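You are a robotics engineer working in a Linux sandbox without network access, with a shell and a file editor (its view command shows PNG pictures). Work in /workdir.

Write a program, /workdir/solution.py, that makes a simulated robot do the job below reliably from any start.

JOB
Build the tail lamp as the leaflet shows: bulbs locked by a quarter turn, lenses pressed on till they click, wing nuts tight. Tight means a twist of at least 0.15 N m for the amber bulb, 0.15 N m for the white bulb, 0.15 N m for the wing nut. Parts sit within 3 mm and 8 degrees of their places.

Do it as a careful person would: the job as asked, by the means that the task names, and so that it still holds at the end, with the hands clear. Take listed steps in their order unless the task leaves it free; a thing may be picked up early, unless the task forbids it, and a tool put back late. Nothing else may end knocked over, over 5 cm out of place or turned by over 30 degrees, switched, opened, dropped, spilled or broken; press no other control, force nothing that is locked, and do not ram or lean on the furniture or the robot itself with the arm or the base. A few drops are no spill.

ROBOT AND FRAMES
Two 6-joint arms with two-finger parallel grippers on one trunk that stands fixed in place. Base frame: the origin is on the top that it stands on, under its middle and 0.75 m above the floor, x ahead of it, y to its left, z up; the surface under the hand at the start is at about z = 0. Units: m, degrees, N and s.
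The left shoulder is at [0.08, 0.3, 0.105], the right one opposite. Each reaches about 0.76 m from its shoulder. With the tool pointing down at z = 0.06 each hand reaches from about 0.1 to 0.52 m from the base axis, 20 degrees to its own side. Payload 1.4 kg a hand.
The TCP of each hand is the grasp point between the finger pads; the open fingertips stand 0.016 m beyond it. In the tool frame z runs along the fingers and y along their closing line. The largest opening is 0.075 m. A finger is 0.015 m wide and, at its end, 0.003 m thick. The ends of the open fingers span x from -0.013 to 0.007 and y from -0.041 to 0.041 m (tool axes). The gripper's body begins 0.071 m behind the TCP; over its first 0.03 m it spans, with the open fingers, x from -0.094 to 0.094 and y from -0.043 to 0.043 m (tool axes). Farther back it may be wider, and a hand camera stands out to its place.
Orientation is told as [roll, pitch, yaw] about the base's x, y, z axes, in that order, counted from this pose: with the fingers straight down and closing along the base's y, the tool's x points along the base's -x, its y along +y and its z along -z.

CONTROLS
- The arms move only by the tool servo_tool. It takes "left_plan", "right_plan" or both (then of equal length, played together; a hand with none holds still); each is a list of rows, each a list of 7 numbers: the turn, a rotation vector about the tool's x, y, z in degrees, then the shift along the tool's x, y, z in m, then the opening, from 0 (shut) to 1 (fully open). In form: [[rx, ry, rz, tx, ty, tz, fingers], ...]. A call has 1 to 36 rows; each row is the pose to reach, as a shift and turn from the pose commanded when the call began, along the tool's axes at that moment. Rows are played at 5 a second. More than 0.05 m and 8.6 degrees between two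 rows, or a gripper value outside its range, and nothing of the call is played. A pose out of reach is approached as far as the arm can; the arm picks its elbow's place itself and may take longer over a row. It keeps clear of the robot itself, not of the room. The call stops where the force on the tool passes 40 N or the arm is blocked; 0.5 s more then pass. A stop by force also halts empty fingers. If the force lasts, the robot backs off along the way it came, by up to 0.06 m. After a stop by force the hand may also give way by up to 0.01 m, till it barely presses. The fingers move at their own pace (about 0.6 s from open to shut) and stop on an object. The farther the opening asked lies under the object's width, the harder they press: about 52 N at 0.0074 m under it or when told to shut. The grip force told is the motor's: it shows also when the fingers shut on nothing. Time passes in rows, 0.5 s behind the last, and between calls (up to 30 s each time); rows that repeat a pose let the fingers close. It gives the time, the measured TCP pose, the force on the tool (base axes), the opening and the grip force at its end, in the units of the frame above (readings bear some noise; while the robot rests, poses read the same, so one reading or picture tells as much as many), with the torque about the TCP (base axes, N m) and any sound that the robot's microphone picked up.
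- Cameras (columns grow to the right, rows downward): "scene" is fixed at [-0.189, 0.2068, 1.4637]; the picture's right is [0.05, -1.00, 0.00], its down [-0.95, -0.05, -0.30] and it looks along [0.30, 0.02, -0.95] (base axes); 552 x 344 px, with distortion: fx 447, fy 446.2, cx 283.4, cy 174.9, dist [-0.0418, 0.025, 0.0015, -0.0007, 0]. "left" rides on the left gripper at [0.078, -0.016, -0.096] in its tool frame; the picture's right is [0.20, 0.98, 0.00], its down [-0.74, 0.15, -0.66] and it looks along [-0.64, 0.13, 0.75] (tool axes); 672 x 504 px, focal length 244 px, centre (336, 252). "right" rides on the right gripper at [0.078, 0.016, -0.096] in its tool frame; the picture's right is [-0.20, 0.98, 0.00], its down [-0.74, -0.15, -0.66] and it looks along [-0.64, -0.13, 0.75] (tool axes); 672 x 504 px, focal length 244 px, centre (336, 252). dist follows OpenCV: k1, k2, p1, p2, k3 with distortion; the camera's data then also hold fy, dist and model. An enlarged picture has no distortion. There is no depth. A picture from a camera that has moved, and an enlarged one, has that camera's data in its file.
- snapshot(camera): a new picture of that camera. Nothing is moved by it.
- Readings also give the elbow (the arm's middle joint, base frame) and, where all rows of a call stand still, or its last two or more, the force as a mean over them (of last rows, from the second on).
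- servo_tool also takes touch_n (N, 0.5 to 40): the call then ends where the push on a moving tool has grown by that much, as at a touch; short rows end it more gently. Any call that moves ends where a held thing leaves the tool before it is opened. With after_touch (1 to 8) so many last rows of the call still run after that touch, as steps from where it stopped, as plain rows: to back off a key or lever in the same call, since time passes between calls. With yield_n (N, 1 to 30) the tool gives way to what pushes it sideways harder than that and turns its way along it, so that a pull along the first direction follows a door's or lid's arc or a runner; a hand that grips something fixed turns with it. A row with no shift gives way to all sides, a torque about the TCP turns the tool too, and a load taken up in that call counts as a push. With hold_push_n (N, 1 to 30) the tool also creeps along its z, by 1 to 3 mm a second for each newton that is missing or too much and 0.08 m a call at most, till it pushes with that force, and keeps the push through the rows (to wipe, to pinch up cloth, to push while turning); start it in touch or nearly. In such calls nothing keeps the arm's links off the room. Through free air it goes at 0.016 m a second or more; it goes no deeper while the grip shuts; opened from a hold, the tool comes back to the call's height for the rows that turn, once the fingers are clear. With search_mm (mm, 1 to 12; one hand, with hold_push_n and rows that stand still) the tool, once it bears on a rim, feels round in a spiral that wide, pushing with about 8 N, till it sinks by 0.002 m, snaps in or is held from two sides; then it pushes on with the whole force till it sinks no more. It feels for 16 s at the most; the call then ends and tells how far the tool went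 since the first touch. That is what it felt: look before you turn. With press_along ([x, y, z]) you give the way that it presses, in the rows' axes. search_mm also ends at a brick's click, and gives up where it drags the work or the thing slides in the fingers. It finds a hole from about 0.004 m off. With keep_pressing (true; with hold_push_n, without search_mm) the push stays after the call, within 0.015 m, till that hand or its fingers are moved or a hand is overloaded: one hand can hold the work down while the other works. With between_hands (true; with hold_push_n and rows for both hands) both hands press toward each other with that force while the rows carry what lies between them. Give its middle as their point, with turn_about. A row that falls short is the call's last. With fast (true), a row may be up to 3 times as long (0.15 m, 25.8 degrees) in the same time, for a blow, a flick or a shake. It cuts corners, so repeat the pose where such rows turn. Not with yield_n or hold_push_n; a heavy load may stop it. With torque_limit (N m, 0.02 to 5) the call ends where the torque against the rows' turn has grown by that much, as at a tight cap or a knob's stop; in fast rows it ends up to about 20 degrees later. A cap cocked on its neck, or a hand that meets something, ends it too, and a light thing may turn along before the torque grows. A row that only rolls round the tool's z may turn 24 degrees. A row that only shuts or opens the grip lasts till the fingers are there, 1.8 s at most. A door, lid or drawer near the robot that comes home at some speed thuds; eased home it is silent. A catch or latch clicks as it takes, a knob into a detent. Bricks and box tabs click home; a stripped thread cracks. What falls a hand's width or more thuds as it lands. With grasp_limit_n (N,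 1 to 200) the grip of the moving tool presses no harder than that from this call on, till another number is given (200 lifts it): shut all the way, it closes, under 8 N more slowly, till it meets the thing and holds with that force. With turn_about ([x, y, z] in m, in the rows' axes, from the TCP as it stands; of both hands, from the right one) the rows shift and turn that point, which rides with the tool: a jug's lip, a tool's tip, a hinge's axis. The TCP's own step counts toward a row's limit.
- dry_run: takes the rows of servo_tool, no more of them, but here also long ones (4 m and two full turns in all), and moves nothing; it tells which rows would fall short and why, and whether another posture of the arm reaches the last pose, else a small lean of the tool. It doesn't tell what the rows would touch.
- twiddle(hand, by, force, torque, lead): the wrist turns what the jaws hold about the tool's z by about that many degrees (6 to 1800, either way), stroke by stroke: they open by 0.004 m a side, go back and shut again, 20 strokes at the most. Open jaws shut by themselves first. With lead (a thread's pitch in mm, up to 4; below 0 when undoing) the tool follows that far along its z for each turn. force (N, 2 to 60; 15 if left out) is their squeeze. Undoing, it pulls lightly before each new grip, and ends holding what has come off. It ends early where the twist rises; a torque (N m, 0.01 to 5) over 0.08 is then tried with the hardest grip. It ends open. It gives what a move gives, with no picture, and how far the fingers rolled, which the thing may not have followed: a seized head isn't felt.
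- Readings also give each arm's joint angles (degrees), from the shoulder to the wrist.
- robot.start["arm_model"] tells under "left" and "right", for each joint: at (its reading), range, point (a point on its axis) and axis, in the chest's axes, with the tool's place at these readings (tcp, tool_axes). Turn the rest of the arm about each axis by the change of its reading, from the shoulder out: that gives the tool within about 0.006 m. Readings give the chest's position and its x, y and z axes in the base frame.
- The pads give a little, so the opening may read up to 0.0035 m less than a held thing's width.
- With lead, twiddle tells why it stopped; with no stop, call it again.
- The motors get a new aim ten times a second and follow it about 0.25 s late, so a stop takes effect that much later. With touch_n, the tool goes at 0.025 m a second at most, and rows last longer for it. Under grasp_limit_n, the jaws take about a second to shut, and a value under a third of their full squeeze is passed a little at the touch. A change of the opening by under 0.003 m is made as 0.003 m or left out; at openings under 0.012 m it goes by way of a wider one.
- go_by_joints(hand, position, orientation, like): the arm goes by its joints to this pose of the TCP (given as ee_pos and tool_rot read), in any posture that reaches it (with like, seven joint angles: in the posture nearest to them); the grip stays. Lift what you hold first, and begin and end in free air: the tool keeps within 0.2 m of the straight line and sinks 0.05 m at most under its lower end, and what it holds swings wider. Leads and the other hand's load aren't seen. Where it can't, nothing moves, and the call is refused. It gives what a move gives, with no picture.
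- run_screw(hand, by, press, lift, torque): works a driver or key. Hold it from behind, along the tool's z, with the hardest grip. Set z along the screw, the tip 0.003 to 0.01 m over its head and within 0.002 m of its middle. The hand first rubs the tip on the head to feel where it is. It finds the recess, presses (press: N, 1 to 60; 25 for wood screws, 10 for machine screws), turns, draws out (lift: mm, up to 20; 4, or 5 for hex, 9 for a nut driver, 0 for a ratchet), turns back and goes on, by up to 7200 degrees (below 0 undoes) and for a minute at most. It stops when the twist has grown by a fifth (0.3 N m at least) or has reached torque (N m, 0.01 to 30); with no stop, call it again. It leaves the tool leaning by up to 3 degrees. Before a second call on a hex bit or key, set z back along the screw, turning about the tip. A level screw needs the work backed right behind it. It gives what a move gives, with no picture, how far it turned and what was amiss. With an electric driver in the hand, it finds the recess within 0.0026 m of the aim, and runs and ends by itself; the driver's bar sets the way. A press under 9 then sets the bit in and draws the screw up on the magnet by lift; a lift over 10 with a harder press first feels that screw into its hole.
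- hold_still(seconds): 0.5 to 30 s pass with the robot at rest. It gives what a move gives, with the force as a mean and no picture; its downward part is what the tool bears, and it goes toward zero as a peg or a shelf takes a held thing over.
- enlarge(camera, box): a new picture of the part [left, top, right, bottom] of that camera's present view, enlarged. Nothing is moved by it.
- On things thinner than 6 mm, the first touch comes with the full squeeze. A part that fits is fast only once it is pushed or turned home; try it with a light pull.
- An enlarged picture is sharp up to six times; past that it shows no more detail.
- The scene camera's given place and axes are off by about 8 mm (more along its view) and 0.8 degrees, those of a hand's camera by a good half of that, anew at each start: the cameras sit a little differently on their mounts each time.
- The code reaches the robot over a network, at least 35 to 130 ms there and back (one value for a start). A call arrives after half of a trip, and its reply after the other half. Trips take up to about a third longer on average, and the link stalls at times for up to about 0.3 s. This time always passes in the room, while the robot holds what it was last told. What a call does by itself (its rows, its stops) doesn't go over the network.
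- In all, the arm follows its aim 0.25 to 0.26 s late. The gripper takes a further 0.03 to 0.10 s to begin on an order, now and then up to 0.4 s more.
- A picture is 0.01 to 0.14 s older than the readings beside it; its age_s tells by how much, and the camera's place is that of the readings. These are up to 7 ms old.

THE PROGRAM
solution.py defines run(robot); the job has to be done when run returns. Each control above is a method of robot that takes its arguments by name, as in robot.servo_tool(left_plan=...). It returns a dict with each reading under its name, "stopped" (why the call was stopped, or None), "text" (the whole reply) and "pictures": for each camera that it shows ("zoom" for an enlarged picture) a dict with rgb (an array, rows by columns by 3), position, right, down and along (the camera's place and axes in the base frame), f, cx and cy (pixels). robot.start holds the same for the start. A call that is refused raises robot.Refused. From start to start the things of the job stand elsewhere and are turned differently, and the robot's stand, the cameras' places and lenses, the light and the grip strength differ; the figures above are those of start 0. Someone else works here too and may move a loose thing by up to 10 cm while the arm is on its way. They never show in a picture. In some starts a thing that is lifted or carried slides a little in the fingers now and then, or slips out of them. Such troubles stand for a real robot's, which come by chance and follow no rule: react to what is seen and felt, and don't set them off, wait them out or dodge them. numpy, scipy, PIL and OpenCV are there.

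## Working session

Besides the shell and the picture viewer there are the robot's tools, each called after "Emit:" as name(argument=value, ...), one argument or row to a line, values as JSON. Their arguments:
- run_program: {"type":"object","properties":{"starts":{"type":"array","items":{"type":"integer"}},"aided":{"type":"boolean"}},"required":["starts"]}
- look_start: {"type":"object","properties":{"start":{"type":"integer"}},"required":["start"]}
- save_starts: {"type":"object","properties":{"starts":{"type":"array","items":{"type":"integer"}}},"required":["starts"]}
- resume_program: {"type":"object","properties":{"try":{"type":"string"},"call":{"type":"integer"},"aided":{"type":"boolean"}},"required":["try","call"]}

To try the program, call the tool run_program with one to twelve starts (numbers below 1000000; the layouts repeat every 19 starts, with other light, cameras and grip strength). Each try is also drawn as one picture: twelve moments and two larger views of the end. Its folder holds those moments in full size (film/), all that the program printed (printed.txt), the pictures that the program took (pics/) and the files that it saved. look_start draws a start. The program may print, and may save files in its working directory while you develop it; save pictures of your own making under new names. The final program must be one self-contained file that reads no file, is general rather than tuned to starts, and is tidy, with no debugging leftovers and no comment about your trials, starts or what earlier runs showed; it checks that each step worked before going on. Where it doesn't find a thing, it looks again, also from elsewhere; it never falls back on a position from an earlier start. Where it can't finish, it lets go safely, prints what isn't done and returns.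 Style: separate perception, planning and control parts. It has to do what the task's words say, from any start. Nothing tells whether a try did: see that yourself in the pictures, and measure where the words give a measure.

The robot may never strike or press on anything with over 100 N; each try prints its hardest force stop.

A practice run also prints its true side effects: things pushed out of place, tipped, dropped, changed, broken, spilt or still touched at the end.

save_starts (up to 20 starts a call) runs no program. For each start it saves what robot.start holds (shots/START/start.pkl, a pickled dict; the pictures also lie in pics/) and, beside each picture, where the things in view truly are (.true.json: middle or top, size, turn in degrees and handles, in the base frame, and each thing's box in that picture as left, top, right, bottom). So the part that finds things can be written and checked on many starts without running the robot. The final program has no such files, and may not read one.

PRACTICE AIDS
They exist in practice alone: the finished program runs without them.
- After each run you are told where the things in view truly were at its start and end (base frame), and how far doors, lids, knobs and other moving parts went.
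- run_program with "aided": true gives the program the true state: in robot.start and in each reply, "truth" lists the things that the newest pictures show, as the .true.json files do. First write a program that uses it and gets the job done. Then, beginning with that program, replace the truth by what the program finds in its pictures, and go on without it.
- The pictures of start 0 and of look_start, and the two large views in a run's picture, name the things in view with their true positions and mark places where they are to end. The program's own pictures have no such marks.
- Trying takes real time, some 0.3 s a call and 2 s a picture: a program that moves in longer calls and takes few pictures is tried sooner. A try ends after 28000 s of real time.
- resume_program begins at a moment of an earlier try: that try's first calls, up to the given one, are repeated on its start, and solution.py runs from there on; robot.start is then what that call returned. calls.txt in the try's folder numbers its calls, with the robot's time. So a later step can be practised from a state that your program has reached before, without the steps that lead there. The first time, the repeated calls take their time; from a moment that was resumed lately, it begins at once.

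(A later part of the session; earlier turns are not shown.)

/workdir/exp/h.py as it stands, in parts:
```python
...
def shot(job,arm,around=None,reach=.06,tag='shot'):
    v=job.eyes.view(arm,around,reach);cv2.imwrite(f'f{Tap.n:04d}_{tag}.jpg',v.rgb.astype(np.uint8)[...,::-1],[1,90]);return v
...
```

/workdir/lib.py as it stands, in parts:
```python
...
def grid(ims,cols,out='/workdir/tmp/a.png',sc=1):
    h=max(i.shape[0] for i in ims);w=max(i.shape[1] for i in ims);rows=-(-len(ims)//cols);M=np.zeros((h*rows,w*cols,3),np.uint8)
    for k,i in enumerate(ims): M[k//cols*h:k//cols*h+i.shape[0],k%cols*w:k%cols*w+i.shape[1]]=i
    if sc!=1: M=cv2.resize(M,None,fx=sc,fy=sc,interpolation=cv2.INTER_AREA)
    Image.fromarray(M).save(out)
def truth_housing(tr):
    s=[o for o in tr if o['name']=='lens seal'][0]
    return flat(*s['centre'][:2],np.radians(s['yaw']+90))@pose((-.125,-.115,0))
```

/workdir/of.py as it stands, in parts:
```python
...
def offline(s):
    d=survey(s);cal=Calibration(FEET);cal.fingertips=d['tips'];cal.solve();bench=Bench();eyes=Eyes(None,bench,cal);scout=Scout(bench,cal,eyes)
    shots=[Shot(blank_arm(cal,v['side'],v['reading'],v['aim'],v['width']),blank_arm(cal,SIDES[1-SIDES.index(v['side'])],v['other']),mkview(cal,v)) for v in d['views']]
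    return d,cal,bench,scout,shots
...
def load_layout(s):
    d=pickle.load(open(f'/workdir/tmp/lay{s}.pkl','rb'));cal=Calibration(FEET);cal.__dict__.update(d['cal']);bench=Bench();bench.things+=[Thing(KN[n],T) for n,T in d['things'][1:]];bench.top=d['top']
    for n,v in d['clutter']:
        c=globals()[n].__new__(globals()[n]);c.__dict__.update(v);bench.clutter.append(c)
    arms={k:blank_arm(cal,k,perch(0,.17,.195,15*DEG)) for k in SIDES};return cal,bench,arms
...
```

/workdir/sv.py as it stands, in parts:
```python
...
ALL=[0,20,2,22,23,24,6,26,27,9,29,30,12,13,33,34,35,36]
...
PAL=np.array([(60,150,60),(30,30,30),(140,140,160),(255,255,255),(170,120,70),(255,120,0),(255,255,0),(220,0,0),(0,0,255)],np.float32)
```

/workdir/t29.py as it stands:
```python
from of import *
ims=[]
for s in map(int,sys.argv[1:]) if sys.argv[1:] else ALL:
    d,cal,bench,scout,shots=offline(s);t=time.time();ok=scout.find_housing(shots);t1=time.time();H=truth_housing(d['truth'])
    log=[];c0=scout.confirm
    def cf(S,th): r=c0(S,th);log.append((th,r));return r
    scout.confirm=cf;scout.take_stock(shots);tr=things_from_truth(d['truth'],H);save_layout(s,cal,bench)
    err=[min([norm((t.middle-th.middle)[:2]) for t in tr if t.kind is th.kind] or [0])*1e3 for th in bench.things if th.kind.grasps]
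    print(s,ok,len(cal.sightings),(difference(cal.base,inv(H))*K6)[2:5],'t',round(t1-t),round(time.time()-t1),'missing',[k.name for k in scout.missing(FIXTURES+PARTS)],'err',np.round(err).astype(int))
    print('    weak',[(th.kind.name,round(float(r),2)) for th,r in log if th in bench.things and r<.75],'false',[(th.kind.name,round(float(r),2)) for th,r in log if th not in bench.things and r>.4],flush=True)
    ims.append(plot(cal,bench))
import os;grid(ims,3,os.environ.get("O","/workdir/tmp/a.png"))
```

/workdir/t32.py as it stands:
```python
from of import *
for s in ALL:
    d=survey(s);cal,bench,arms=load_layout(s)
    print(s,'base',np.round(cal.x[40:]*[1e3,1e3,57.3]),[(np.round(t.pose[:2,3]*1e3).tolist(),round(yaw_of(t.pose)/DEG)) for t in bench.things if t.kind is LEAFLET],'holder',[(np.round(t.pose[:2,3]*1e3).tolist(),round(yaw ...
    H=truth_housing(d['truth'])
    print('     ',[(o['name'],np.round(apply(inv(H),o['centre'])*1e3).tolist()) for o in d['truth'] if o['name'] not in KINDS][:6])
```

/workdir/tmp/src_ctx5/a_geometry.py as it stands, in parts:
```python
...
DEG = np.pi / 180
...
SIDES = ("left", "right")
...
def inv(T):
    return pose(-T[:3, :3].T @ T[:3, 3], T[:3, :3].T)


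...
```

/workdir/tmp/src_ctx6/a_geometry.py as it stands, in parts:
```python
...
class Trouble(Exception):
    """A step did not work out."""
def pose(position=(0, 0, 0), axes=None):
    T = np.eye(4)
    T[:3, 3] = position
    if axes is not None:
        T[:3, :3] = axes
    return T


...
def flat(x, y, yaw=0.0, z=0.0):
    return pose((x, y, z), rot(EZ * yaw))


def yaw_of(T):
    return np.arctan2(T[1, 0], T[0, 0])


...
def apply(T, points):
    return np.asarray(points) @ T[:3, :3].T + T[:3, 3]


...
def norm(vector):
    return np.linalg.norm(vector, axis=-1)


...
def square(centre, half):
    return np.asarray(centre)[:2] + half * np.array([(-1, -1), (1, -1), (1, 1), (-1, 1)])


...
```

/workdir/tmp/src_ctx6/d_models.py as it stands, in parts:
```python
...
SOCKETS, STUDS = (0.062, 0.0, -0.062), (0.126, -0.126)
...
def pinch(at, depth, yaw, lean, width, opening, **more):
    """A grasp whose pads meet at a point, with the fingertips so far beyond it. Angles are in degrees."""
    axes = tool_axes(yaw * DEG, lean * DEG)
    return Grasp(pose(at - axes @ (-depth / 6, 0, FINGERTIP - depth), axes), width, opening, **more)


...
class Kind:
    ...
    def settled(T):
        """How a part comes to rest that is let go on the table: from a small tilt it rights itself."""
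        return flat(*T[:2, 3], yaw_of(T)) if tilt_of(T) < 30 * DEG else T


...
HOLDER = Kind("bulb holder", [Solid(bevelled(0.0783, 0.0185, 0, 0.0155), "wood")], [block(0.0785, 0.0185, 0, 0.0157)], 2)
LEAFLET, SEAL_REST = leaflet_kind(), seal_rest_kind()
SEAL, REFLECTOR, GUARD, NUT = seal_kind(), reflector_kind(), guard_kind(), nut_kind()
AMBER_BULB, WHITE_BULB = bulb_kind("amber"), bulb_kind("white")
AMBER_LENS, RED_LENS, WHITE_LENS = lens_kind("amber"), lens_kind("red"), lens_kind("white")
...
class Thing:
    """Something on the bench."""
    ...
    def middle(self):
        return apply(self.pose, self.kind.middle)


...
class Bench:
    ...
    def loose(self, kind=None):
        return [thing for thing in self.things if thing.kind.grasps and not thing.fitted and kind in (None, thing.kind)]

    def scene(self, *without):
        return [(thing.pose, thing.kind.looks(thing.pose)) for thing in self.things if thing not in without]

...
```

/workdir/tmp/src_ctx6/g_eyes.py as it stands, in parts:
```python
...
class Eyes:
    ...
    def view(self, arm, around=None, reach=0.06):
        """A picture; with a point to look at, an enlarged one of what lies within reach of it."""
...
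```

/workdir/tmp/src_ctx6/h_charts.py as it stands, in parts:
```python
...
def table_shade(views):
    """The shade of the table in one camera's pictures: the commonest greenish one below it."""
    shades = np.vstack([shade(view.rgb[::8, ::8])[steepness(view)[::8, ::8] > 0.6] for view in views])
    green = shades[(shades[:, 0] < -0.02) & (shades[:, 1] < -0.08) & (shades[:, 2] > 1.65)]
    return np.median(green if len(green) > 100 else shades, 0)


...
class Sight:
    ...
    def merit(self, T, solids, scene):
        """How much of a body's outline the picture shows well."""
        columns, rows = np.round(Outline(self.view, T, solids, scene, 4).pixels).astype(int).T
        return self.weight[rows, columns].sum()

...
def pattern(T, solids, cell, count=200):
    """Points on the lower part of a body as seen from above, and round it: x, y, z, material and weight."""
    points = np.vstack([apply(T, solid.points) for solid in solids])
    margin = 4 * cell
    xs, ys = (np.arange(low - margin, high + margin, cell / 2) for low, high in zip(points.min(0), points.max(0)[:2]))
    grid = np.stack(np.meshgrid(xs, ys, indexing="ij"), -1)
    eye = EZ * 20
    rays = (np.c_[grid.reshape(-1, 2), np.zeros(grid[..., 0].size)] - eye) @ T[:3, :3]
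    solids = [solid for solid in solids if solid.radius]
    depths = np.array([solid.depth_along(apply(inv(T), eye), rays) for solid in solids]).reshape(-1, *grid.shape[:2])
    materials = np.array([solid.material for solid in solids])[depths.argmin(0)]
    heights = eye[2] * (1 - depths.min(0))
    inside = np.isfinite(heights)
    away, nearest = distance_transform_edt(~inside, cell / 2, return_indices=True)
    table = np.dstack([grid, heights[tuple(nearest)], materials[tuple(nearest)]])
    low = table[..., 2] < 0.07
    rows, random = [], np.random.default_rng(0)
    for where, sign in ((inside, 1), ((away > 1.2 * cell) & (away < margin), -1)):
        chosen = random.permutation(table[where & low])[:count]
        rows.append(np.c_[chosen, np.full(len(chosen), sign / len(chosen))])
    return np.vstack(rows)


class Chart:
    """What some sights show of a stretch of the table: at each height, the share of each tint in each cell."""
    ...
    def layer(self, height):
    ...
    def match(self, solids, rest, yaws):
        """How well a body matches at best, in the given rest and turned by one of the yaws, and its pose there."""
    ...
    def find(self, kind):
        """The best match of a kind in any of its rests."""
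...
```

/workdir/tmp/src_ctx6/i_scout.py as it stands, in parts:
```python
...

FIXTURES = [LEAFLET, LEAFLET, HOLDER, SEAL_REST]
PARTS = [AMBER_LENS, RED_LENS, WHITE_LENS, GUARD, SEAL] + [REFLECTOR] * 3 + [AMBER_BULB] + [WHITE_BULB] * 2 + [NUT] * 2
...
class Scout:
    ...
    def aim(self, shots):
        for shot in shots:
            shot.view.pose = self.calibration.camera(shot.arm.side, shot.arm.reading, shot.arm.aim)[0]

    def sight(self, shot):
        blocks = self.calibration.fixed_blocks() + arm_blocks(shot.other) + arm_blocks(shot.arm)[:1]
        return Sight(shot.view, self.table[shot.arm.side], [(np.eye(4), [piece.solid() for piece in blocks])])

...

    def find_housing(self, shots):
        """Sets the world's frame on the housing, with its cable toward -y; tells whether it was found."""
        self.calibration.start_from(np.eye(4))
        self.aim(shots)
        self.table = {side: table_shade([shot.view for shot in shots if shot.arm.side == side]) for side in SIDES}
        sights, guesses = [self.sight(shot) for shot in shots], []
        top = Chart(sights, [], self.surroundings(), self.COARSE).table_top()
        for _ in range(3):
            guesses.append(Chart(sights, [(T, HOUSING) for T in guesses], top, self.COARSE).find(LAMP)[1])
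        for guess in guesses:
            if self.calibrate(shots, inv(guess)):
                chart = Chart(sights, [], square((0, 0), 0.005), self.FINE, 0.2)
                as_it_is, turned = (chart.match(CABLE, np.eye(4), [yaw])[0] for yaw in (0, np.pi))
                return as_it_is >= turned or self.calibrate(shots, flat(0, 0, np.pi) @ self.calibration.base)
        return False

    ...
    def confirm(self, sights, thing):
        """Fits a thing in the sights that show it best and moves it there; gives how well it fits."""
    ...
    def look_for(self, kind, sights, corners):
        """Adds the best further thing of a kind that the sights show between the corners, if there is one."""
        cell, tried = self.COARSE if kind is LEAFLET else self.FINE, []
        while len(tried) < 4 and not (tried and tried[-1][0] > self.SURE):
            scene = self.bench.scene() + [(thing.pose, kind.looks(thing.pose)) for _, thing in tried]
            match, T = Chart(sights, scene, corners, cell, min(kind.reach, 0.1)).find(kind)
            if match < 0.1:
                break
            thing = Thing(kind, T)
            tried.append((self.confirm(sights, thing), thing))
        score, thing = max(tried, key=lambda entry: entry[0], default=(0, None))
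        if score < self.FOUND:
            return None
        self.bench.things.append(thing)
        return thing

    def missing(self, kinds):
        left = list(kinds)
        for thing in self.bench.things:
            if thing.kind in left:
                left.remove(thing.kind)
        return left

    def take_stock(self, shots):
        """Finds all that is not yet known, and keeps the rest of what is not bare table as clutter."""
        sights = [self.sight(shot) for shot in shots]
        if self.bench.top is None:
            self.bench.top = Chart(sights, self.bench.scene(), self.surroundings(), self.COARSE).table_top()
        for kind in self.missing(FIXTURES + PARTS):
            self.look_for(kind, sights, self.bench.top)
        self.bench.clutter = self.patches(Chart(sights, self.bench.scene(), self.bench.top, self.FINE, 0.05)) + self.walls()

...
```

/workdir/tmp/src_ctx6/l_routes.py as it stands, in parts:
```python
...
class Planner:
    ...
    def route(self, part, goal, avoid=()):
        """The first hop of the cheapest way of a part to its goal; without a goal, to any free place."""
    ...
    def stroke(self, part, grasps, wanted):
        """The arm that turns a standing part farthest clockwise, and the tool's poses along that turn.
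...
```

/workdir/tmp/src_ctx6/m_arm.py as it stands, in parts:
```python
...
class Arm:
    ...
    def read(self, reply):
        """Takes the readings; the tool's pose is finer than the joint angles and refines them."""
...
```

```bash
cd /workdir && python3 - <<'E'
import re
p='src/i_scout.py';s=open(p).read()
s=s.replace("FIXTURES = [LEAFLET, LEAFLET, HOLDER, SEAL_REST]","FIXTURES = [LEAFLET, HOLDER, SEAL_REST]")
s=s.replace("""        for kind in self.missing(FIXTURES + PARTS):
            self.look_for(kind, sights, self.bench.top)
""","""        for kind in self.missing(FIXTURES + PARTS):
            self.look_for(kind, sights, self.top_near((0, 0), 0.4) if kind in FIXTURES else self.bench.top)
""")
s=s.replace("""    def find_housing(self, shots):""","""    def top_near(self, point, reach):
        corners = cv2.intersectConvexConvex(np.float32(self.bench.top), np.float32(square(point, reach)))[1]
        return square(point, reach) if corners is None or len(corners) < 3 else corners[:, 0].astype(float)

    def find_housing(self, shots):""")
open(p,'w').write(s)
E
cat > t33.py <<'E'
from of import *
import os
for s in map(int,sys.argv[1:]) if sys.argv[1:] else ALL:
    d,cal,bench,scout,shots=offline(s);c2,b2,_=load_layout(s);cal.__dict__.update(c2.__dict__);scout.aim(shots);bench.top=b2.top
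    scout.table={side: table_shade([shot.view for shot in shots if shot.arm.side == side]) for side in SIDES}
    sights=[scout.sight(x) for x in shots];H=truth_housing(d['truth'])
    tr=[np.round(apply(inv(H),o['centre'])[:2]*1e3-(93,0)).tolist() for o in d['truth'] if 'lamp leaflet' in o['name']]
    ch=Chart(sights,bench.scene(),scout.top_near((0,0),.36),.006,.1);m,T=ch.find(LEAFLET);th=Thing(LEAFLET,T);sc=scout.confirm(sights,th)
    print(s,tr,round(m,2),np.round(T[:2,3]*1e3),round(yaw_of(T)/DEG),'->',round(sc,2),np.round(th.pose[:2,3]*1e3),round(yaw_of(th.pose)/DEG,1),flush=True)
E
python3 t33.py; sed -i 's/low = table\[..., 2\] < 0.07/low = table[..., 2] < 0.056/' src/h_charts.py; grep -n "low = table" src/h_charts.py
```

```text
0 [] 0.61 [176. -40.] 0 -> 0.96 [189. -34.] 0.7
20 [[176.0, -69.0]] 0.54 [170. -64.] -2 -> 1.0 [179. -70.] -0.3
2 [[187.0, 11.0]] 0.69 [176.   2.] 0 -> 0.98 [184.   8.] 1.3
22 [] 0.67 [188.  -4.] 0 -> 1.0 [199.  -1.] -0.1
23 [] 0.64 [176. -10.] -2 -> 1.0 [193. -12.] -0.1
24 [] 0.72 [170.  98.] -2 -> 1.0 [185.  98.] -2.2
6 [[194.0, -19.0]] 0.7 [188.   2.] 0 -> 1.0 [196.   2.] -0.4
26 [] 0.52 [176.  26.] 0 -> 1.0 [182.  22.] 2.1
27 [[178.0, 82.0]] 0.53 [170.  86.] 0 -> 0.99 [181.  85.] -0.7
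9 [] 0.65 [176.  38.] -2 -> 1.0 [185.  37.] -1.2
29 [[190.0, 62.0]] 0.68 [182.  62.] 0 -> 0.99 [192.  60.] 0.6
30 [] 0.69 [170.   2.] -2 -> 1.0 [182.   1.] -0.9
12 [] 0.65 [176.  50.] 0 -> 1.0 [188.  53.] 1.4
13 [[187.0, -11.0]] 0.73 [176. -10.] -2 -> 1.0 [189.  -9.] -1.9
33 [[182.0, -52.0]] 0.62 [170. -52.] -2 -> 0.96 [182. -50.] -1.7
34 [] 0.46 [170. -16.] -2 -> 1.0 [179. -17.] 0.5
35 [[180.0, -48.0]] 0.53 [170. -46.] -2 -> 0.97 [178. -42.] -1.3
36 [[182.0, 12.0]] 0.5 [176.   2.] 2 -> 0.99 [185.   7.] 2.2
93:    low = table[..., 2] < 0.056
```

```bash
cd /workdir && sed -i 's/low = table\[..., 2\] < 0.056/low = table[..., 2] < 0.07/' src/h_charts.py && sed -i 's/self.top_near((0, 0), 0.4)/self.top_near((0, 0), 0.36)/' src/i_scout.py && (O=tmp/l1.png python3 t29.py 0 20 2 22 23 24 6 26 27 > tmp/o1.txt & O=tmp/l2.png python3 t29.py 9 29 30 12 13 33 34 35 36 > tmp/o2.txt; wait) ; cat tmp/o1.txt tmp/o2.txt | cut -c1-200
```

```text
0 True 11 [ 0.33 -0.45  2.38] t 4 16 missing [] err [0 2 1 1 2 0 0 0 1 1 0 0 0]
    weak [] false []
20 True 13 [ 0.43  2.6  -1.59] t 4 16 missing [] err [1 2 1 1 2 1 2 0 1 1 1 0 1]
    weak [('seal rest', 0.71)] false []
2 True 14 [-0.57 12.06  0.76] t 6 17 missing [] err [1 1 1 1 2 0 1 1 1 1 2 1 1]
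    weak [('seal rest', 0.74), ('guard', 0.74)] false []
22 True 12 [-0.14 -3.49 -0.98] t 4 15 missing [] err [3 6 2 4 2 0 1 1 1 1 1 1 1]
    weak [] false []
23 True 12 [0.13 1.1  4.6 ] t 5 16 missing [] err [3 6 6 0 2 1 1 1 1 1 1 1 5]
    weak [('reflector', 0.7)] false [('reflector', 0.43)]
24 True 11 [ -1.63 -10.78  21.24] t 4 15 missing [] err [22 23 18 19 14 17 17 19 17 16 16 20 19]
    weak [] false []
6 True 10 [ 0.89 -4.37 15.11] t 4 16 missing [] err [14 20 15 16 16 17 13 18 14 14 17 12 13]
    weak [] false []
26 True 11 [-0.67 13.86  1.36] t 4 16 missing [] err [3 2 2 2 2 1 1 1 1 2 1 2 0]
    weak [] false []
27 True 13 [-0.88  4.99 -0.43] t 5 15 missing [] err [3 3 1 2 2 2 3 1 3 2 3 2 2]
    weak [] false []
9 True 12 [-0.81  7.08  1.75] t 4 16 missing [] err [1 2 1 1 2 1 1 1 1 3 2 1 0]
    weak [] false []
29 True 13 [ 0.66 -6.44 -2.22] t 4 15 missing [] err [1 1 0 1 1 0 2 1 2 1 1 1 1]
    weak [] false []
30 True 12 [-0.31  5.21  0.64] t 4 19 missing [] err [3 3 0 2 1 1 1 0 1 1 1 1 1]
    weak [('reflector', 0.75)] false [('reflector', 0.4)]
12 True 11 [ 0.74 10.72 -0.68] t 4 17 missing [] err [1 1 1 3 2 0 1 0 0 1 1 1 1]
    weak [('reflector', 0.75), ('reflector', 0.74)] false [('reflector', 0.74), ('reflector', 0.47), ('reflector', 0.47)]
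13 True 11 [-0.34  6.22 -2.99] t 4 16 missing [] err [1 2 2 1 2 1 1 2 3 3 2 1 0]
    weak [('seal rest', 0.74), ('reflector', 0.71)] false [('reflector', 0.41)]
33 True 13 [-0.29  6.92  0.71] t 4 15 missing [] err [2 3 1 1 3 2 3 1 1 0 3 1 1]
    weak [] false []
34 True 12 [ 3.13 -6.5  -0.74] t 5 19 missing ['reflector'] err [3 2 3 2 1 1 2 1 0 1 0 1]
    weak [('leaflet', 0.62)] false [('leaflet', 0.49), ('leaflet', 0.4), ('leaflet', 0.46), ('reflector', 0.46)]
35 True 11 [ 0.02 -1.84  0.15] t 4 15 missing [] err [1 1 0 1 2 1 1 1 1 2 1 1 1]
    weak [('reflector', 0.72)] false [('reflector', 0.44)]
36 True 13 [ 0.78 -3.25 -5.78] t 4 19 missing [] err [2 3 1 2 4 2 1 3 4 4 4 1 2]
    weak [('seal rest', 0.72), ('reflector', 0.74), ('wing nut', 0.72)] false [('wing nut', 0.47), ('wing nut', 0.45)]
```

View /workdir/tmp/l1.png

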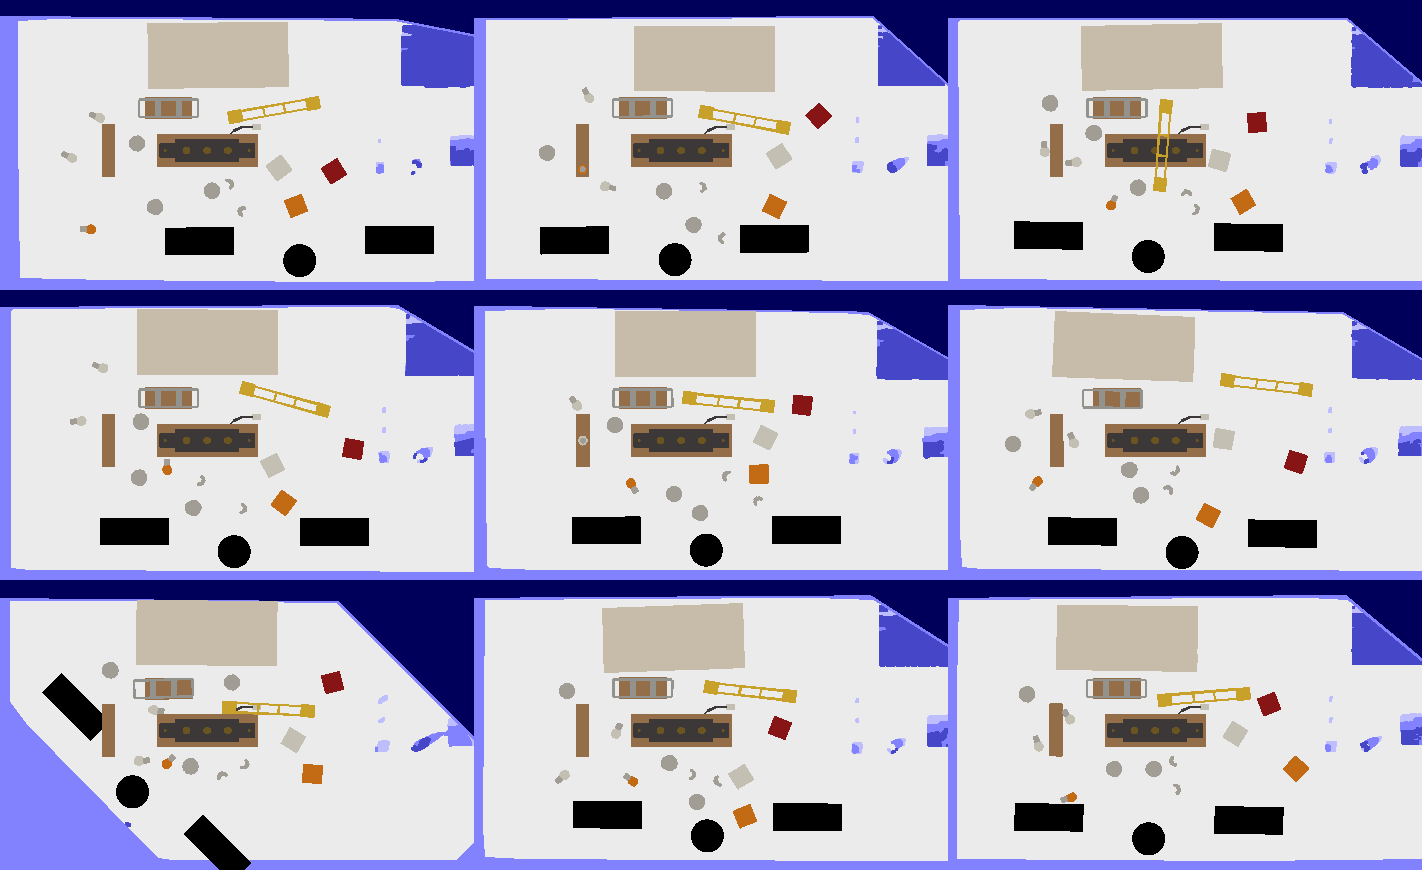

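View /workdir/tmp/l2.png

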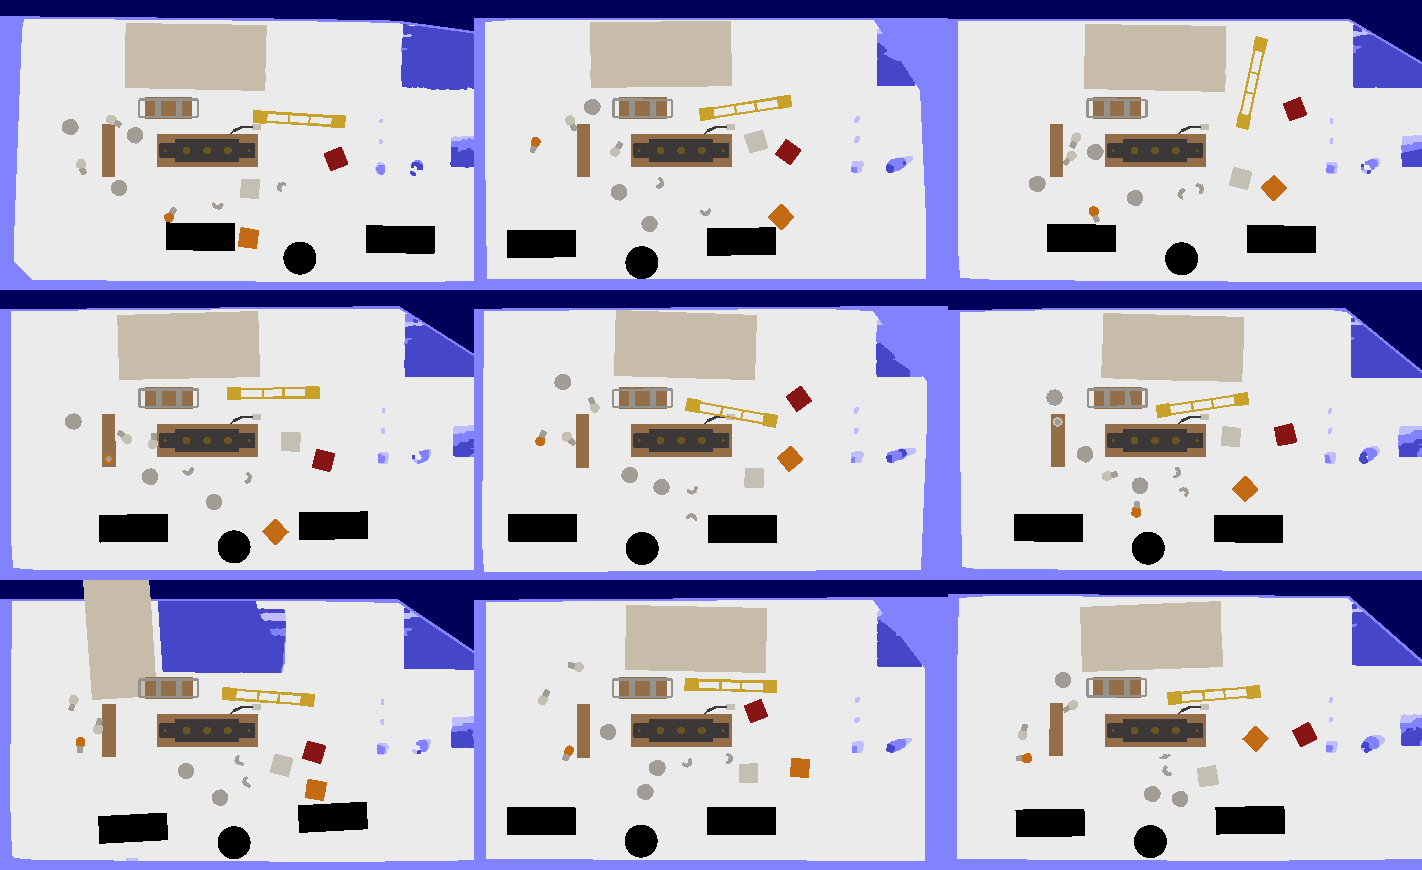

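```bash
cd /workdir && cat > t34.py <<'E'
from of import *
s=int(sys.argv[1])
d,cal,bench,scout,shots=offline(s);c2,b2,_=load_layout(s);cal.__dict__.update(c2.__dict__);scout.aim(shots);bench.top=b2.top
scout.table={side: table_shade([shot.view for shot in shots if shot.arm.side == side]) for side in SIDES}
sights=[scout.sight(x) for x in shots]
ch=Chart(sights,bench.scene(),scout.top_near((0,0),.36),.006,.1);m,T=ch.find(LEAFLET);print(m,T[:2,3],yaw_of(T)/DEG)
for y in np.arange(-4,5)*DEG: 
    m,T=ch.match(LEAFLET.front,np.eye(4),[y]);print(round(y/DEG),round(m,2),T[:2,3]*1e3)
ims=[cv2.resize(np.tensordot(ch.layer(h).transpose(1,2,0),PAL,1)[::-1,::-1].astype(np.uint8),None,fx=3,fy=3,interpolation=0) for h in(0.0,.024,.06)]
best=sorted(sights,key=lambda x:-x.merit(flat(.18,-.017),LEAFLET.solids,[]))[:3]
ims+=[cv2.resize(x.view.rgb.astype(np.uint8),None,fx=.65,fy=.65) for x in best]+[cv2.resize(PAL[x.tints].astype(np.uint8),None,fx=.65,fy=.65) for x in best]
grid(ims,3)
E
python3 t34.py 34
```

```text
0.46295231580734253 [ 0.17 -0.02] -2.48275862068965
-4 0.47 [164. -16.]
-3 0.47 [164. -16.]
-2 0.47 [170. -16.]
-1 0.46 [170. -16.]
0 0.43 [170. -16.]
1 0.43 [170. -22.]
2 0.42 [ 92. -16.]
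3 0.42 [ 98. -22.]
4 0.42 [ 98. -16.]
```

View /workdir/tmp/a.png

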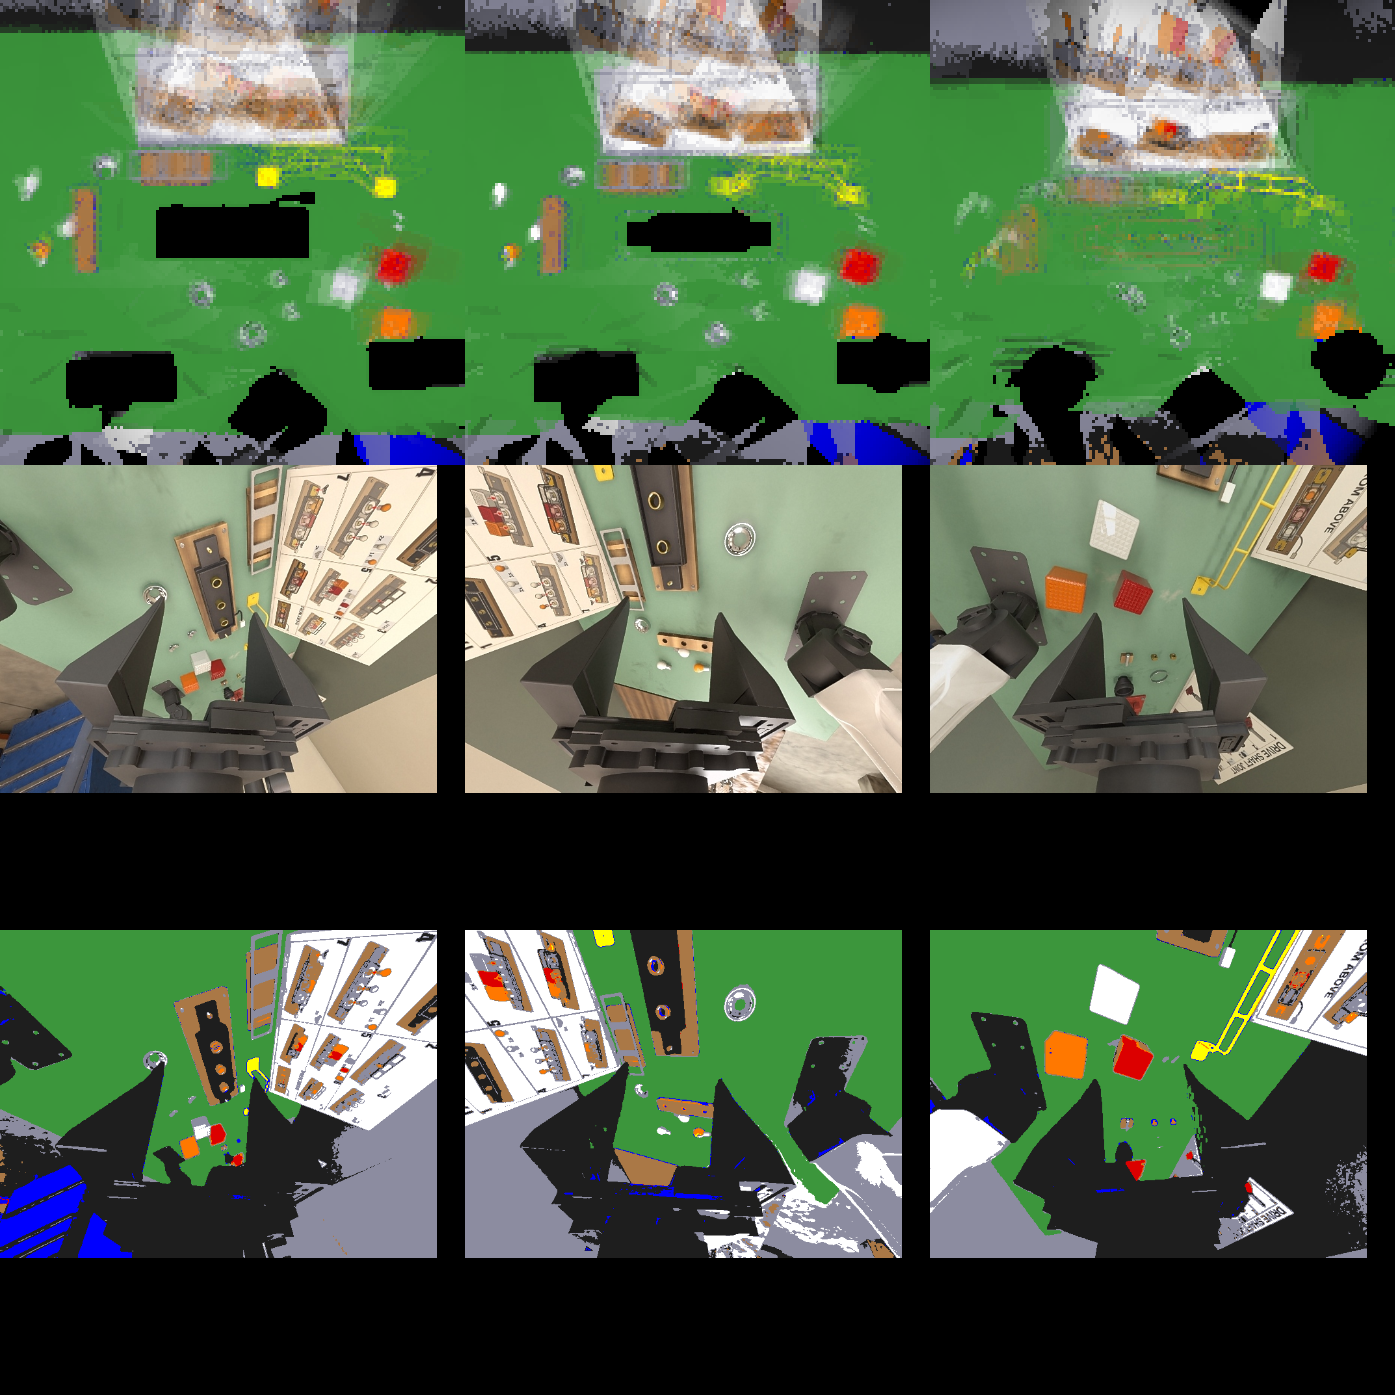

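```bash
cd /workdir && python3 - <<'E'
p='src/i_scout.py';s=open(p).read()
s=s.replace("""FIXTURES = [LEAFLET, HOLDER, SEAL_REST]
PARTS = [AMBER_LENS, RED_LENS, WHITE_LENS, GUARD, SEAL] + [REFLECTOR] * 3 + [AMBER_BULB] + [WHITE_BULB] * 2 + [NUT] * 2
""","""# The plainest things are looked for first, since what is found no longer misleads the search for the rest.
STOCK = [GUARD, SEAL_REST, SEAL, LEAFLET, HOLDER, AMBER_LENS, RED_LENS, WHITE_LENS, REFLECTOR, REFLECTOR, REFLECTOR,
         AMBER_BULB, WHITE_BULB, WHITE_BULB, NUT, NUT]
""")
s=s.replace("""        for kind in self.missing(FIXTURES + PARTS):
            self.look_for(kind, sights, self.top_near((0, 0), 0.36) if kind in FIXTURES else self.bench.top)
""","""        for kind in self.missing():
            self.look_for(kind, sights, self.bench.top if kind.grasps else self.top_near((0, 0), 0.36))
""")
s=s.replace("""    def missing(self, kinds):
        left = list(kinds)""","""    def missing(self):
        left = list(STOCK)""")
s=s.replace("if score < self.FOUND:","if score < (self.SURE if kind is LEAFLET else self.FOUND):")
open(p,'w').write(s)
for p in('of.py','t29.py'):
    s=open(p).read();s=s.replace('scout.missing(FIXTURES+PARTS)','scout.missing()').replace('FIXTURES+PARTS','STOCK');open(p,'w').write(s)
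E
(O=tmp/l1.png python3 t29.py 0 20 2 22 23 24 6 26 27 > tmp/o1.txt & O=tmp/l2.png python3 t29.py 9 29 30 12 13 33 34 35 36 > tmp/o2.txt; wait) ; cat tmp/o1.txt tmp/o2.txt | cut -c1-200; python3 t32.py | grep base | cut -c1-100
```

```text
0 True 11 [ 0.33 -0.45  2.38] t 4 17 missing [] err [1 2 0 2 1 0 0 0 1 1 0 0 0]
    weak [] false [('seal rest', 0.55)]
20 True 13 [ 0.43  2.6  -1.59] t 4 17 missing [] err [1 2 1 2 1 1 2 0 1 1 1 0 1]
    weak [('seal rest', 0.71)] false [('seal rest', 0.49)]
2 True 14 [-0.57 12.06  0.76] t 6 19 missing [] err [1 2 1 1 1 0 1 1 1 1 2 1 1]
    weak [('guard', 0.74), ('seal rest', 0.74)] false [('seal rest', 0.45)]
22 True 12 [-0.14 -3.49 -0.98] t 4 16 missing [] err [4 2 3 6 2 0 1 1 1 1 1 1 1]
    weak [] false [('seal rest', 0.47)]
23 True 12 [0.13 1.1  4.6 ] t 6 18 missing [] err [1 2 3 6 6 1 1 1 1 1 1 1 5]
    weak [('reflector', 0.7)] false [('seal rest', 0.49), ('reflector', 0.43)]
24 True 11 [ -1.63 -10.78  21.24] t 4 17 missing [] err [19 14 22 23 18 17 17 19 17 16 16 20 19]
    weak [] false [('seal rest', 0.48)]
6 True 10 [ 0.89 -4.37 15.11] t 4 16 missing [] err [16 16 14 20 15 17 13 18 14 14 17 12 13]
    weak [] false []
26 True 11 [-0.67 13.86  1.36] t 4 16 missing [] err [2 2 3 2 2 1 1 1 1 2 1 2 0]
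    weak [] false [('seal rest', 0.49)]
27 True 13 [-0.88  4.99 -0.43] t 5 16 missing [] err [2 2 3 3 1 2 3 1 3 2 3 2 2]
    weak [] false [('seal rest', 0.5)]
9 True 12 [-0.81  7.08  1.75] t 4 17 missing [] err [1 2 1 2 1 1 1 1 1 3 2 1 0]
    weak [] false [('seal rest', 0.58)]
29 True 13 [ 0.66 -6.44 -2.22] t 4 15 missing [] err [1 1 1 1 0 0 2 1 2 1 1 1 1]
    weak [] false [('seal rest', 0.74)]
30 True 12 [-0.31  5.21  0.64] t 4 19 missing [] err [2 1 3 3 0 1 1 0 1 1 1 1 1]
    weak [('reflector', 0.75)] false [('seal rest', 0.46), ('reflector', 0.4)]
12 True 11 [ 0.74 10.72 -0.68] t 4 18 missing [] err [3 2 1 1 1 0 1 0 0 1 1 1 1]
    weak [('reflector', 0.75), ('reflector', 0.74)] false [('reflector', 0.74), ('reflector', 0.47), ('reflector', 0.47)]
13 True 11 [-0.34  6.22 -2.99] t 4 18 missing [] err [1 2 1 2 2 1 1 2 3 3 2 1 0]
    weak [('seal rest', 0.74), ('reflector', 0.71)] false [('seal rest', 0.52), ('reflector', 0.41)]
33 True 13 [-0.29  6.92  0.71] t 4 16 missing [] err [1 3 2 3 1 2 3 1 1 0 3 1 1]
    weak [] false [('seal rest', 0.46)]
34 True 12 [ 3.13 -6.5  -0.74] t 6 16 missing [] err [2 1 3 2 3 1 1 2 1 0 1 0 1]
    weak [] false [('seal rest', 0.48)]
35 True 11 [ 0.02 -1.84  0.15] t 4 16 missing [] err [1 2 1 1 0 1 1 1 1 2 1 1 1]
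    weak [('reflector', 0.72)] false [('seal rest', 0.59), ('reflector', 0.44)]
36 True 13 [ 0.78 -3.25 -5.78] t 4 21 missing [] err [2 4 2 3 1 2 1 3 4 4 4 1 2]
    weak [('seal rest', 0.72), ('reflector', 0.74), ('wing nut', 0.72)] false [('seal rest', 0.43), ('wing nut', 0.47), ('wing nut', 0.45)]
0 base [-330. -278.    0.] [([189.0, -35.0], 1)] holder [([1.0, 296.0], 0)]
20 base [-327.   18.    0.] [([178.0, -70.0], 0)] holder [([1.0, 296.0], -180)]
2 base [-318.   21.   -1.] [([189.0, 7.0], 2)] holder [([-1.0, 295.0], 0)]
22 base [-333.  -81.   -0.] [([198.0, -0.0], 0)] holder [([1.0, 296.0], 0)]
23 base [-329.  -75.    0.] [([193.0, -12.0], 0)] holder [([-0.0, 295.0], 0)]
24 base [-336.  -81.   -1.] [([185.0, 99.0], -2)] holder [([0.0, 295.0], 0)]
6 base [-184.  224.  -45.] [([196.0, 2.0], 0)] holder [([-0.0, 296.0], 0)]
26 base [-316.  -79.   -1.] [([181.0, 21.0], 2)] holder [([1.0, 296.0], 0)]
27 base [-325.   20.   -1.] [([179.0, 84.0], -1)] holder [([2.0, 297.0], 0)]
9 base [-323. -278.   -1.] [([185.0, 36.0], -1)] holder [([0.0, 295.0], 0)]
29 base [-336.  118.    1.] [([192.0, 60.0], 1)] holder [([-1.0, 294.0], 0)]
30 base [-325.  -79.   -0.] [([181.0, 1.0], -1)] holder [([0.0, 296.0], 0)]
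12 base [-319.  -81.    1.] [([188.0, 54.0], 1)] holder [([0.0, 295.0], 0)]
13 base [-324.  117.   -0.] [([189.0, -9.0], -2)] holder [([-1.0, 297.0], 0)]
33 base [-323.   21.   -0.] [([183.0, -49.0], -2)] holder [([-0.0, 292.0], 0)]
34 base [-337.  -81.    3.] [([177.0, -17.0], 0)] holder [([0.0, 295.0], 0)]
35 base [-332.  120.    0.] [([183.0, -43.0], 0)] holder [([-2.0, 294.0], 0)]
36 base [-333.   14.    1.] [([185.0, 5.0], 2)] holder [([3.0, 297.0], 0)]
```

```bash
cd /workdir && python3 - <<'E'
p='src/i_scout.py';s=open(p).read()
s=s.replace("""        for kind in self.missing():
            self.look_for(kind, sights, self.bench.top if kind.grasps else self.top_near((0, 0), 0.36))
""","""        for kind in [LEAFLET] + STOCK:
            if kind in self.missing():
                self.look_for(kind, sights, self.bench.top if kind.grasps else self.top_near((0, 0), 0.36))
""")
s=s.replace("STOCK = [GUARD, SEAL_REST, SEAL, LEAFLET,","STOCK = [GUARD, SEAL, SEAL_REST, LEAFLET,")
open(p,'w').write(s)
E
cat > t35.py <<'E'
from of import *
SEQ=[(SEAL,flat(0,0,0,.037),.032)]+[(REFLECTOR,flat(0,y,0,.033),.032) for y in SOCKETS]+[(k,flat(0,y,0,.0365),.0345) for k,y in zip((AMBER_BULB,WHITE_BULB,WHITE_BULB),SOCKETS)]+[(k,flat(0,y,0,.036),.035) for k,y in zip((AMBER_LENS,RED_LENS,WHITE_LENS),SOCKETS)]+[(GUARD,flat(0,0,0,.033),.032)]+[(NUT,flat(0,y,0,.044),.035) for y in STUDS]
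HUB=[pinch((0,0,.008),.003-abs(l)*2e-5,0,l,.013,.020) for l in range(-8,37,4)]
GLOBE=[pinch((0,0,.033),.008,0,l,.026,.04) for l in range(-12,25,4)]
def carry(pl,part,goal):
    o=''
    for k in range(5):
        hop=pl.route(part,goal);g=hop.grasp;o+=f"{hop.arm.side[0]}{[x is g for x in part.kind.grasps].index(True)} "
        if goal is None or not hop.final: part.pose=part.kind.settled(hop.target)
        if goal is None or hop.final: return o
    raise Trouble('loop')
for s in map(int,sys.argv[1:]) if sys.argv[1:] else ALL:
    cal,bench,arms=load_layout(s);pl=Planner(bench,cal,arms);out=[];t=time.time();bad=[]
    g=bench.loose(GUARD)[0]
    if norm(g.middle[:2])<.1: out.append('mv '+carry(pl,g,None))
    for kind,goal,z in SEQ:
        for part in sorted(bench.loose(kind),key=lambda p:norm(p.middle-goal[:3,3])):
            try: out.append(carry(pl,part,goal));break
            except Trouble as e: err=str(e)
        else: out.append('XXX');bad.append((err,np.round(part.middle*1e3).tolist(),round(yaw_of(part.pose)/DEG)))
        part.pose=flat(*goal[:2,3],0,z);part.fitted=True
        if kind is NUT or 'bulb' in kind.name:
            try: a,w=pl.stroke(part,HUB if kind is NUT else GLOBE,(180 if kind is NUT else 120)*DEG);out[-1]+=f'<{a.side[0]}{len(w)*7.5-7.5:.0f}>'
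            except Trouble as e: out[-1]+='<XXX>'
    print(s,round(time.time()-t),'|'.join(out));[print('      ',b) for b in bad];sys.stdout.flush()
E
(python3 t29.py 0 20 2 22 23 24 6 26 27 > tmp/o1.txt & O=tmp/l2.png python3 t29.py 9 29 30 12 13 33 34 35 36 > tmp/o2.txt; wait) ; cat tmp/o1.txt tmp/o2.txt | grep -v "weak \[\] false \[\]" | grep -v "missing \[\]" | cut -c1-200
```

```text
0 True 11 [ 0.33 -0.45  2.38] t 4 23 missing ['seal'] err [1 0 2 1 0 0 0 1 1 0 0 0]
    weak [] false [('seal', 0.45), ('seal rest', 0.55)]
20 True 13 [ 0.43  2.6  -1.59] t 4 22 missing ['seal'] err [1 1 2 1 1 2 0 1 1 1 0 1]
    weak [('seal rest', 0.71)] false [('seal rest', 0.49)]
2 True 14 [-0.57 12.06  0.76] t 6 24 missing ['seal'] err [1 1 1 1 0 1 1 1 1 2 1 1]
    weak [('guard', 0.73), ('seal rest', 0.74)] false [('seal rest', 0.45)]
22 True 12 [-0.14 -3.49 -0.98] t 4 22 missing ['seal'] err [4 3 6 2 0 1 1 1 1 1 1 1]
    weak [] false [('seal rest', 0.47)]
23 True 12 [0.13 1.1  4.6 ] t 6 23 missing ['seal'] err [1 3 6 6 1 1 1 1 1 1 1 5]
    weak [('reflector', 0.7)] false [('seal rest', 0.49), ('reflector', 0.43)]
24 True 11 [ -1.63 -10.78  21.24] t 5 22 missing ['seal'] err [19 22 23 18 17 17 19 17 16 16 20 19]
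    weak [] false [('seal', 0.49), ('seal rest', 0.48)]
6 True 10 [ 0.89 -4.37 15.11] t 5 23 missing ['seal'] err [16 14 20 15 17 13 18 14 14 17 12 13]
    weak [] false [('seal', 0.54)]
26 True 11 [-0.67 13.86  1.36] t 4 23 missing ['seal'] err [2 3 2 2 1 1 1 1 2 1 2 0]
    weak [] false [('seal', 0.5), ('seal rest', 0.49)]
27 True 13 [-0.88  4.99 -0.43] t 6 22 missing ['seal'] err [2 3 3 1 2 3 1 3 2 3 2 2]
    weak [] false [('seal', 0.4), ('seal rest', 0.5)]
9 True 12 [-0.81  7.08  1.75] t 4 23 missing ['seal'] err [1 1 2 1 1 1 1 1 3 2 1 0]
    weak [] false [('seal', 0.43), ('seal rest', 0.58)]
29 True 13 [ 0.66 -6.44 -2.22] t 4 21 missing ['seal'] err [1 1 1 0 0 2 1 2 1 1 1 1]
    weak [] false [('seal rest', 0.74)]
30 True 12 [-0.31  5.21  0.64] t 4 23 missing ['seal'] err [2 3 3 0 1 1 0 1 1 1 1 1]
    weak [('reflector', 0.75)] false [('seal rest', 0.46), ('reflector', 0.4)]
12 True 11 [ 0.74 10.72 -0.68] t 4 23 missing ['seal'] err [3 1 1 1 0 1 0 0 1 1 1 1]
    weak [('reflector', 0.75), ('reflector', 0.74)] false [('reflector', 0.74), ('reflector', 0.47), ('reflector', 0.47)]
13 True 11 [-0.34  6.22 -2.99] t 4 24 missing ['seal'] err [1 1 2 2 1 1 2 3 3 2 1 0]
    weak [('seal rest', 0.74), ('reflector', 0.71)] false [('seal', 0.45), ('seal rest', 0.52), ('reflector', 0.41)]
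33 True 13 [-0.29  6.92  0.71] t 4 21 missing ['seal'] err [1 2 3 1 2 3 1 1 0 3 1 1]
    weak [] false [('seal rest', 0.46)]
34 True 12 [ 3.13 -6.5  -0.74] t 6 25 missing ['seal'] err [2 3 2 3 1 1 2 1 0 1 0 1]
    weak [] false [('leaflet', 0.49), ('leaflet', 0.4), ('leaflet', 0.62), ('leaflet', 0.46), ('seal rest', 0.48)]
35 True 11 [ 0.02 -1.84  0.15] t 4 22 missing ['seal'] err [1 1 1 0 1 1 1 1 2 1 1 1]
    weak [('reflector', 0.72)] false [('seal rest', 0.59), ('reflector', 0.44)]
36 True 13 [ 0.78 -3.25 -5.78] t 5 27 missing ['seal'] err [  2   2   3   1   2   1   3   4   4   4   1 244]
    weak [('seal rest', 0.72), ('reflector', 0.74), ('wing nut', 0.72)] false [('seal', 0.4), ('seal rest', 0.43), ('wing nut', 0.72), ('wing nut', 0.5), ('wing nut', 0.48)]
```

```bash
cd /workdir && (python3 t35.py 0 20 2 22 23 24 6 26 27 > tmp/o1.txt & python3 t35.py 9 29 30 12 13 33 34 35 36 > tmp/o2.txt; wait) ; cat tmp/o1.txt tmp/o2.txt
```

```text
Traceback (most recent call last):
  File "/workdir/t35.py", line 20, in <module>
    else: out.append('XXX');bad.append((err,np.round(part.middle*1e3).tolist(),round(yaw_of(part.pose)/DEG)))
                                        ^^^
NameError: name 'err' is not defined
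Traceback (most recent call last):
  File "/workdir/t35.py", line 20, in <module>
    else: out.append('XXX');bad.append((err,np.round(part.middle*1e3).tolist(),round(yaw_of(part.pose)/DEG)))
                                        ^^^
NameError: name 'err' is not defined
```

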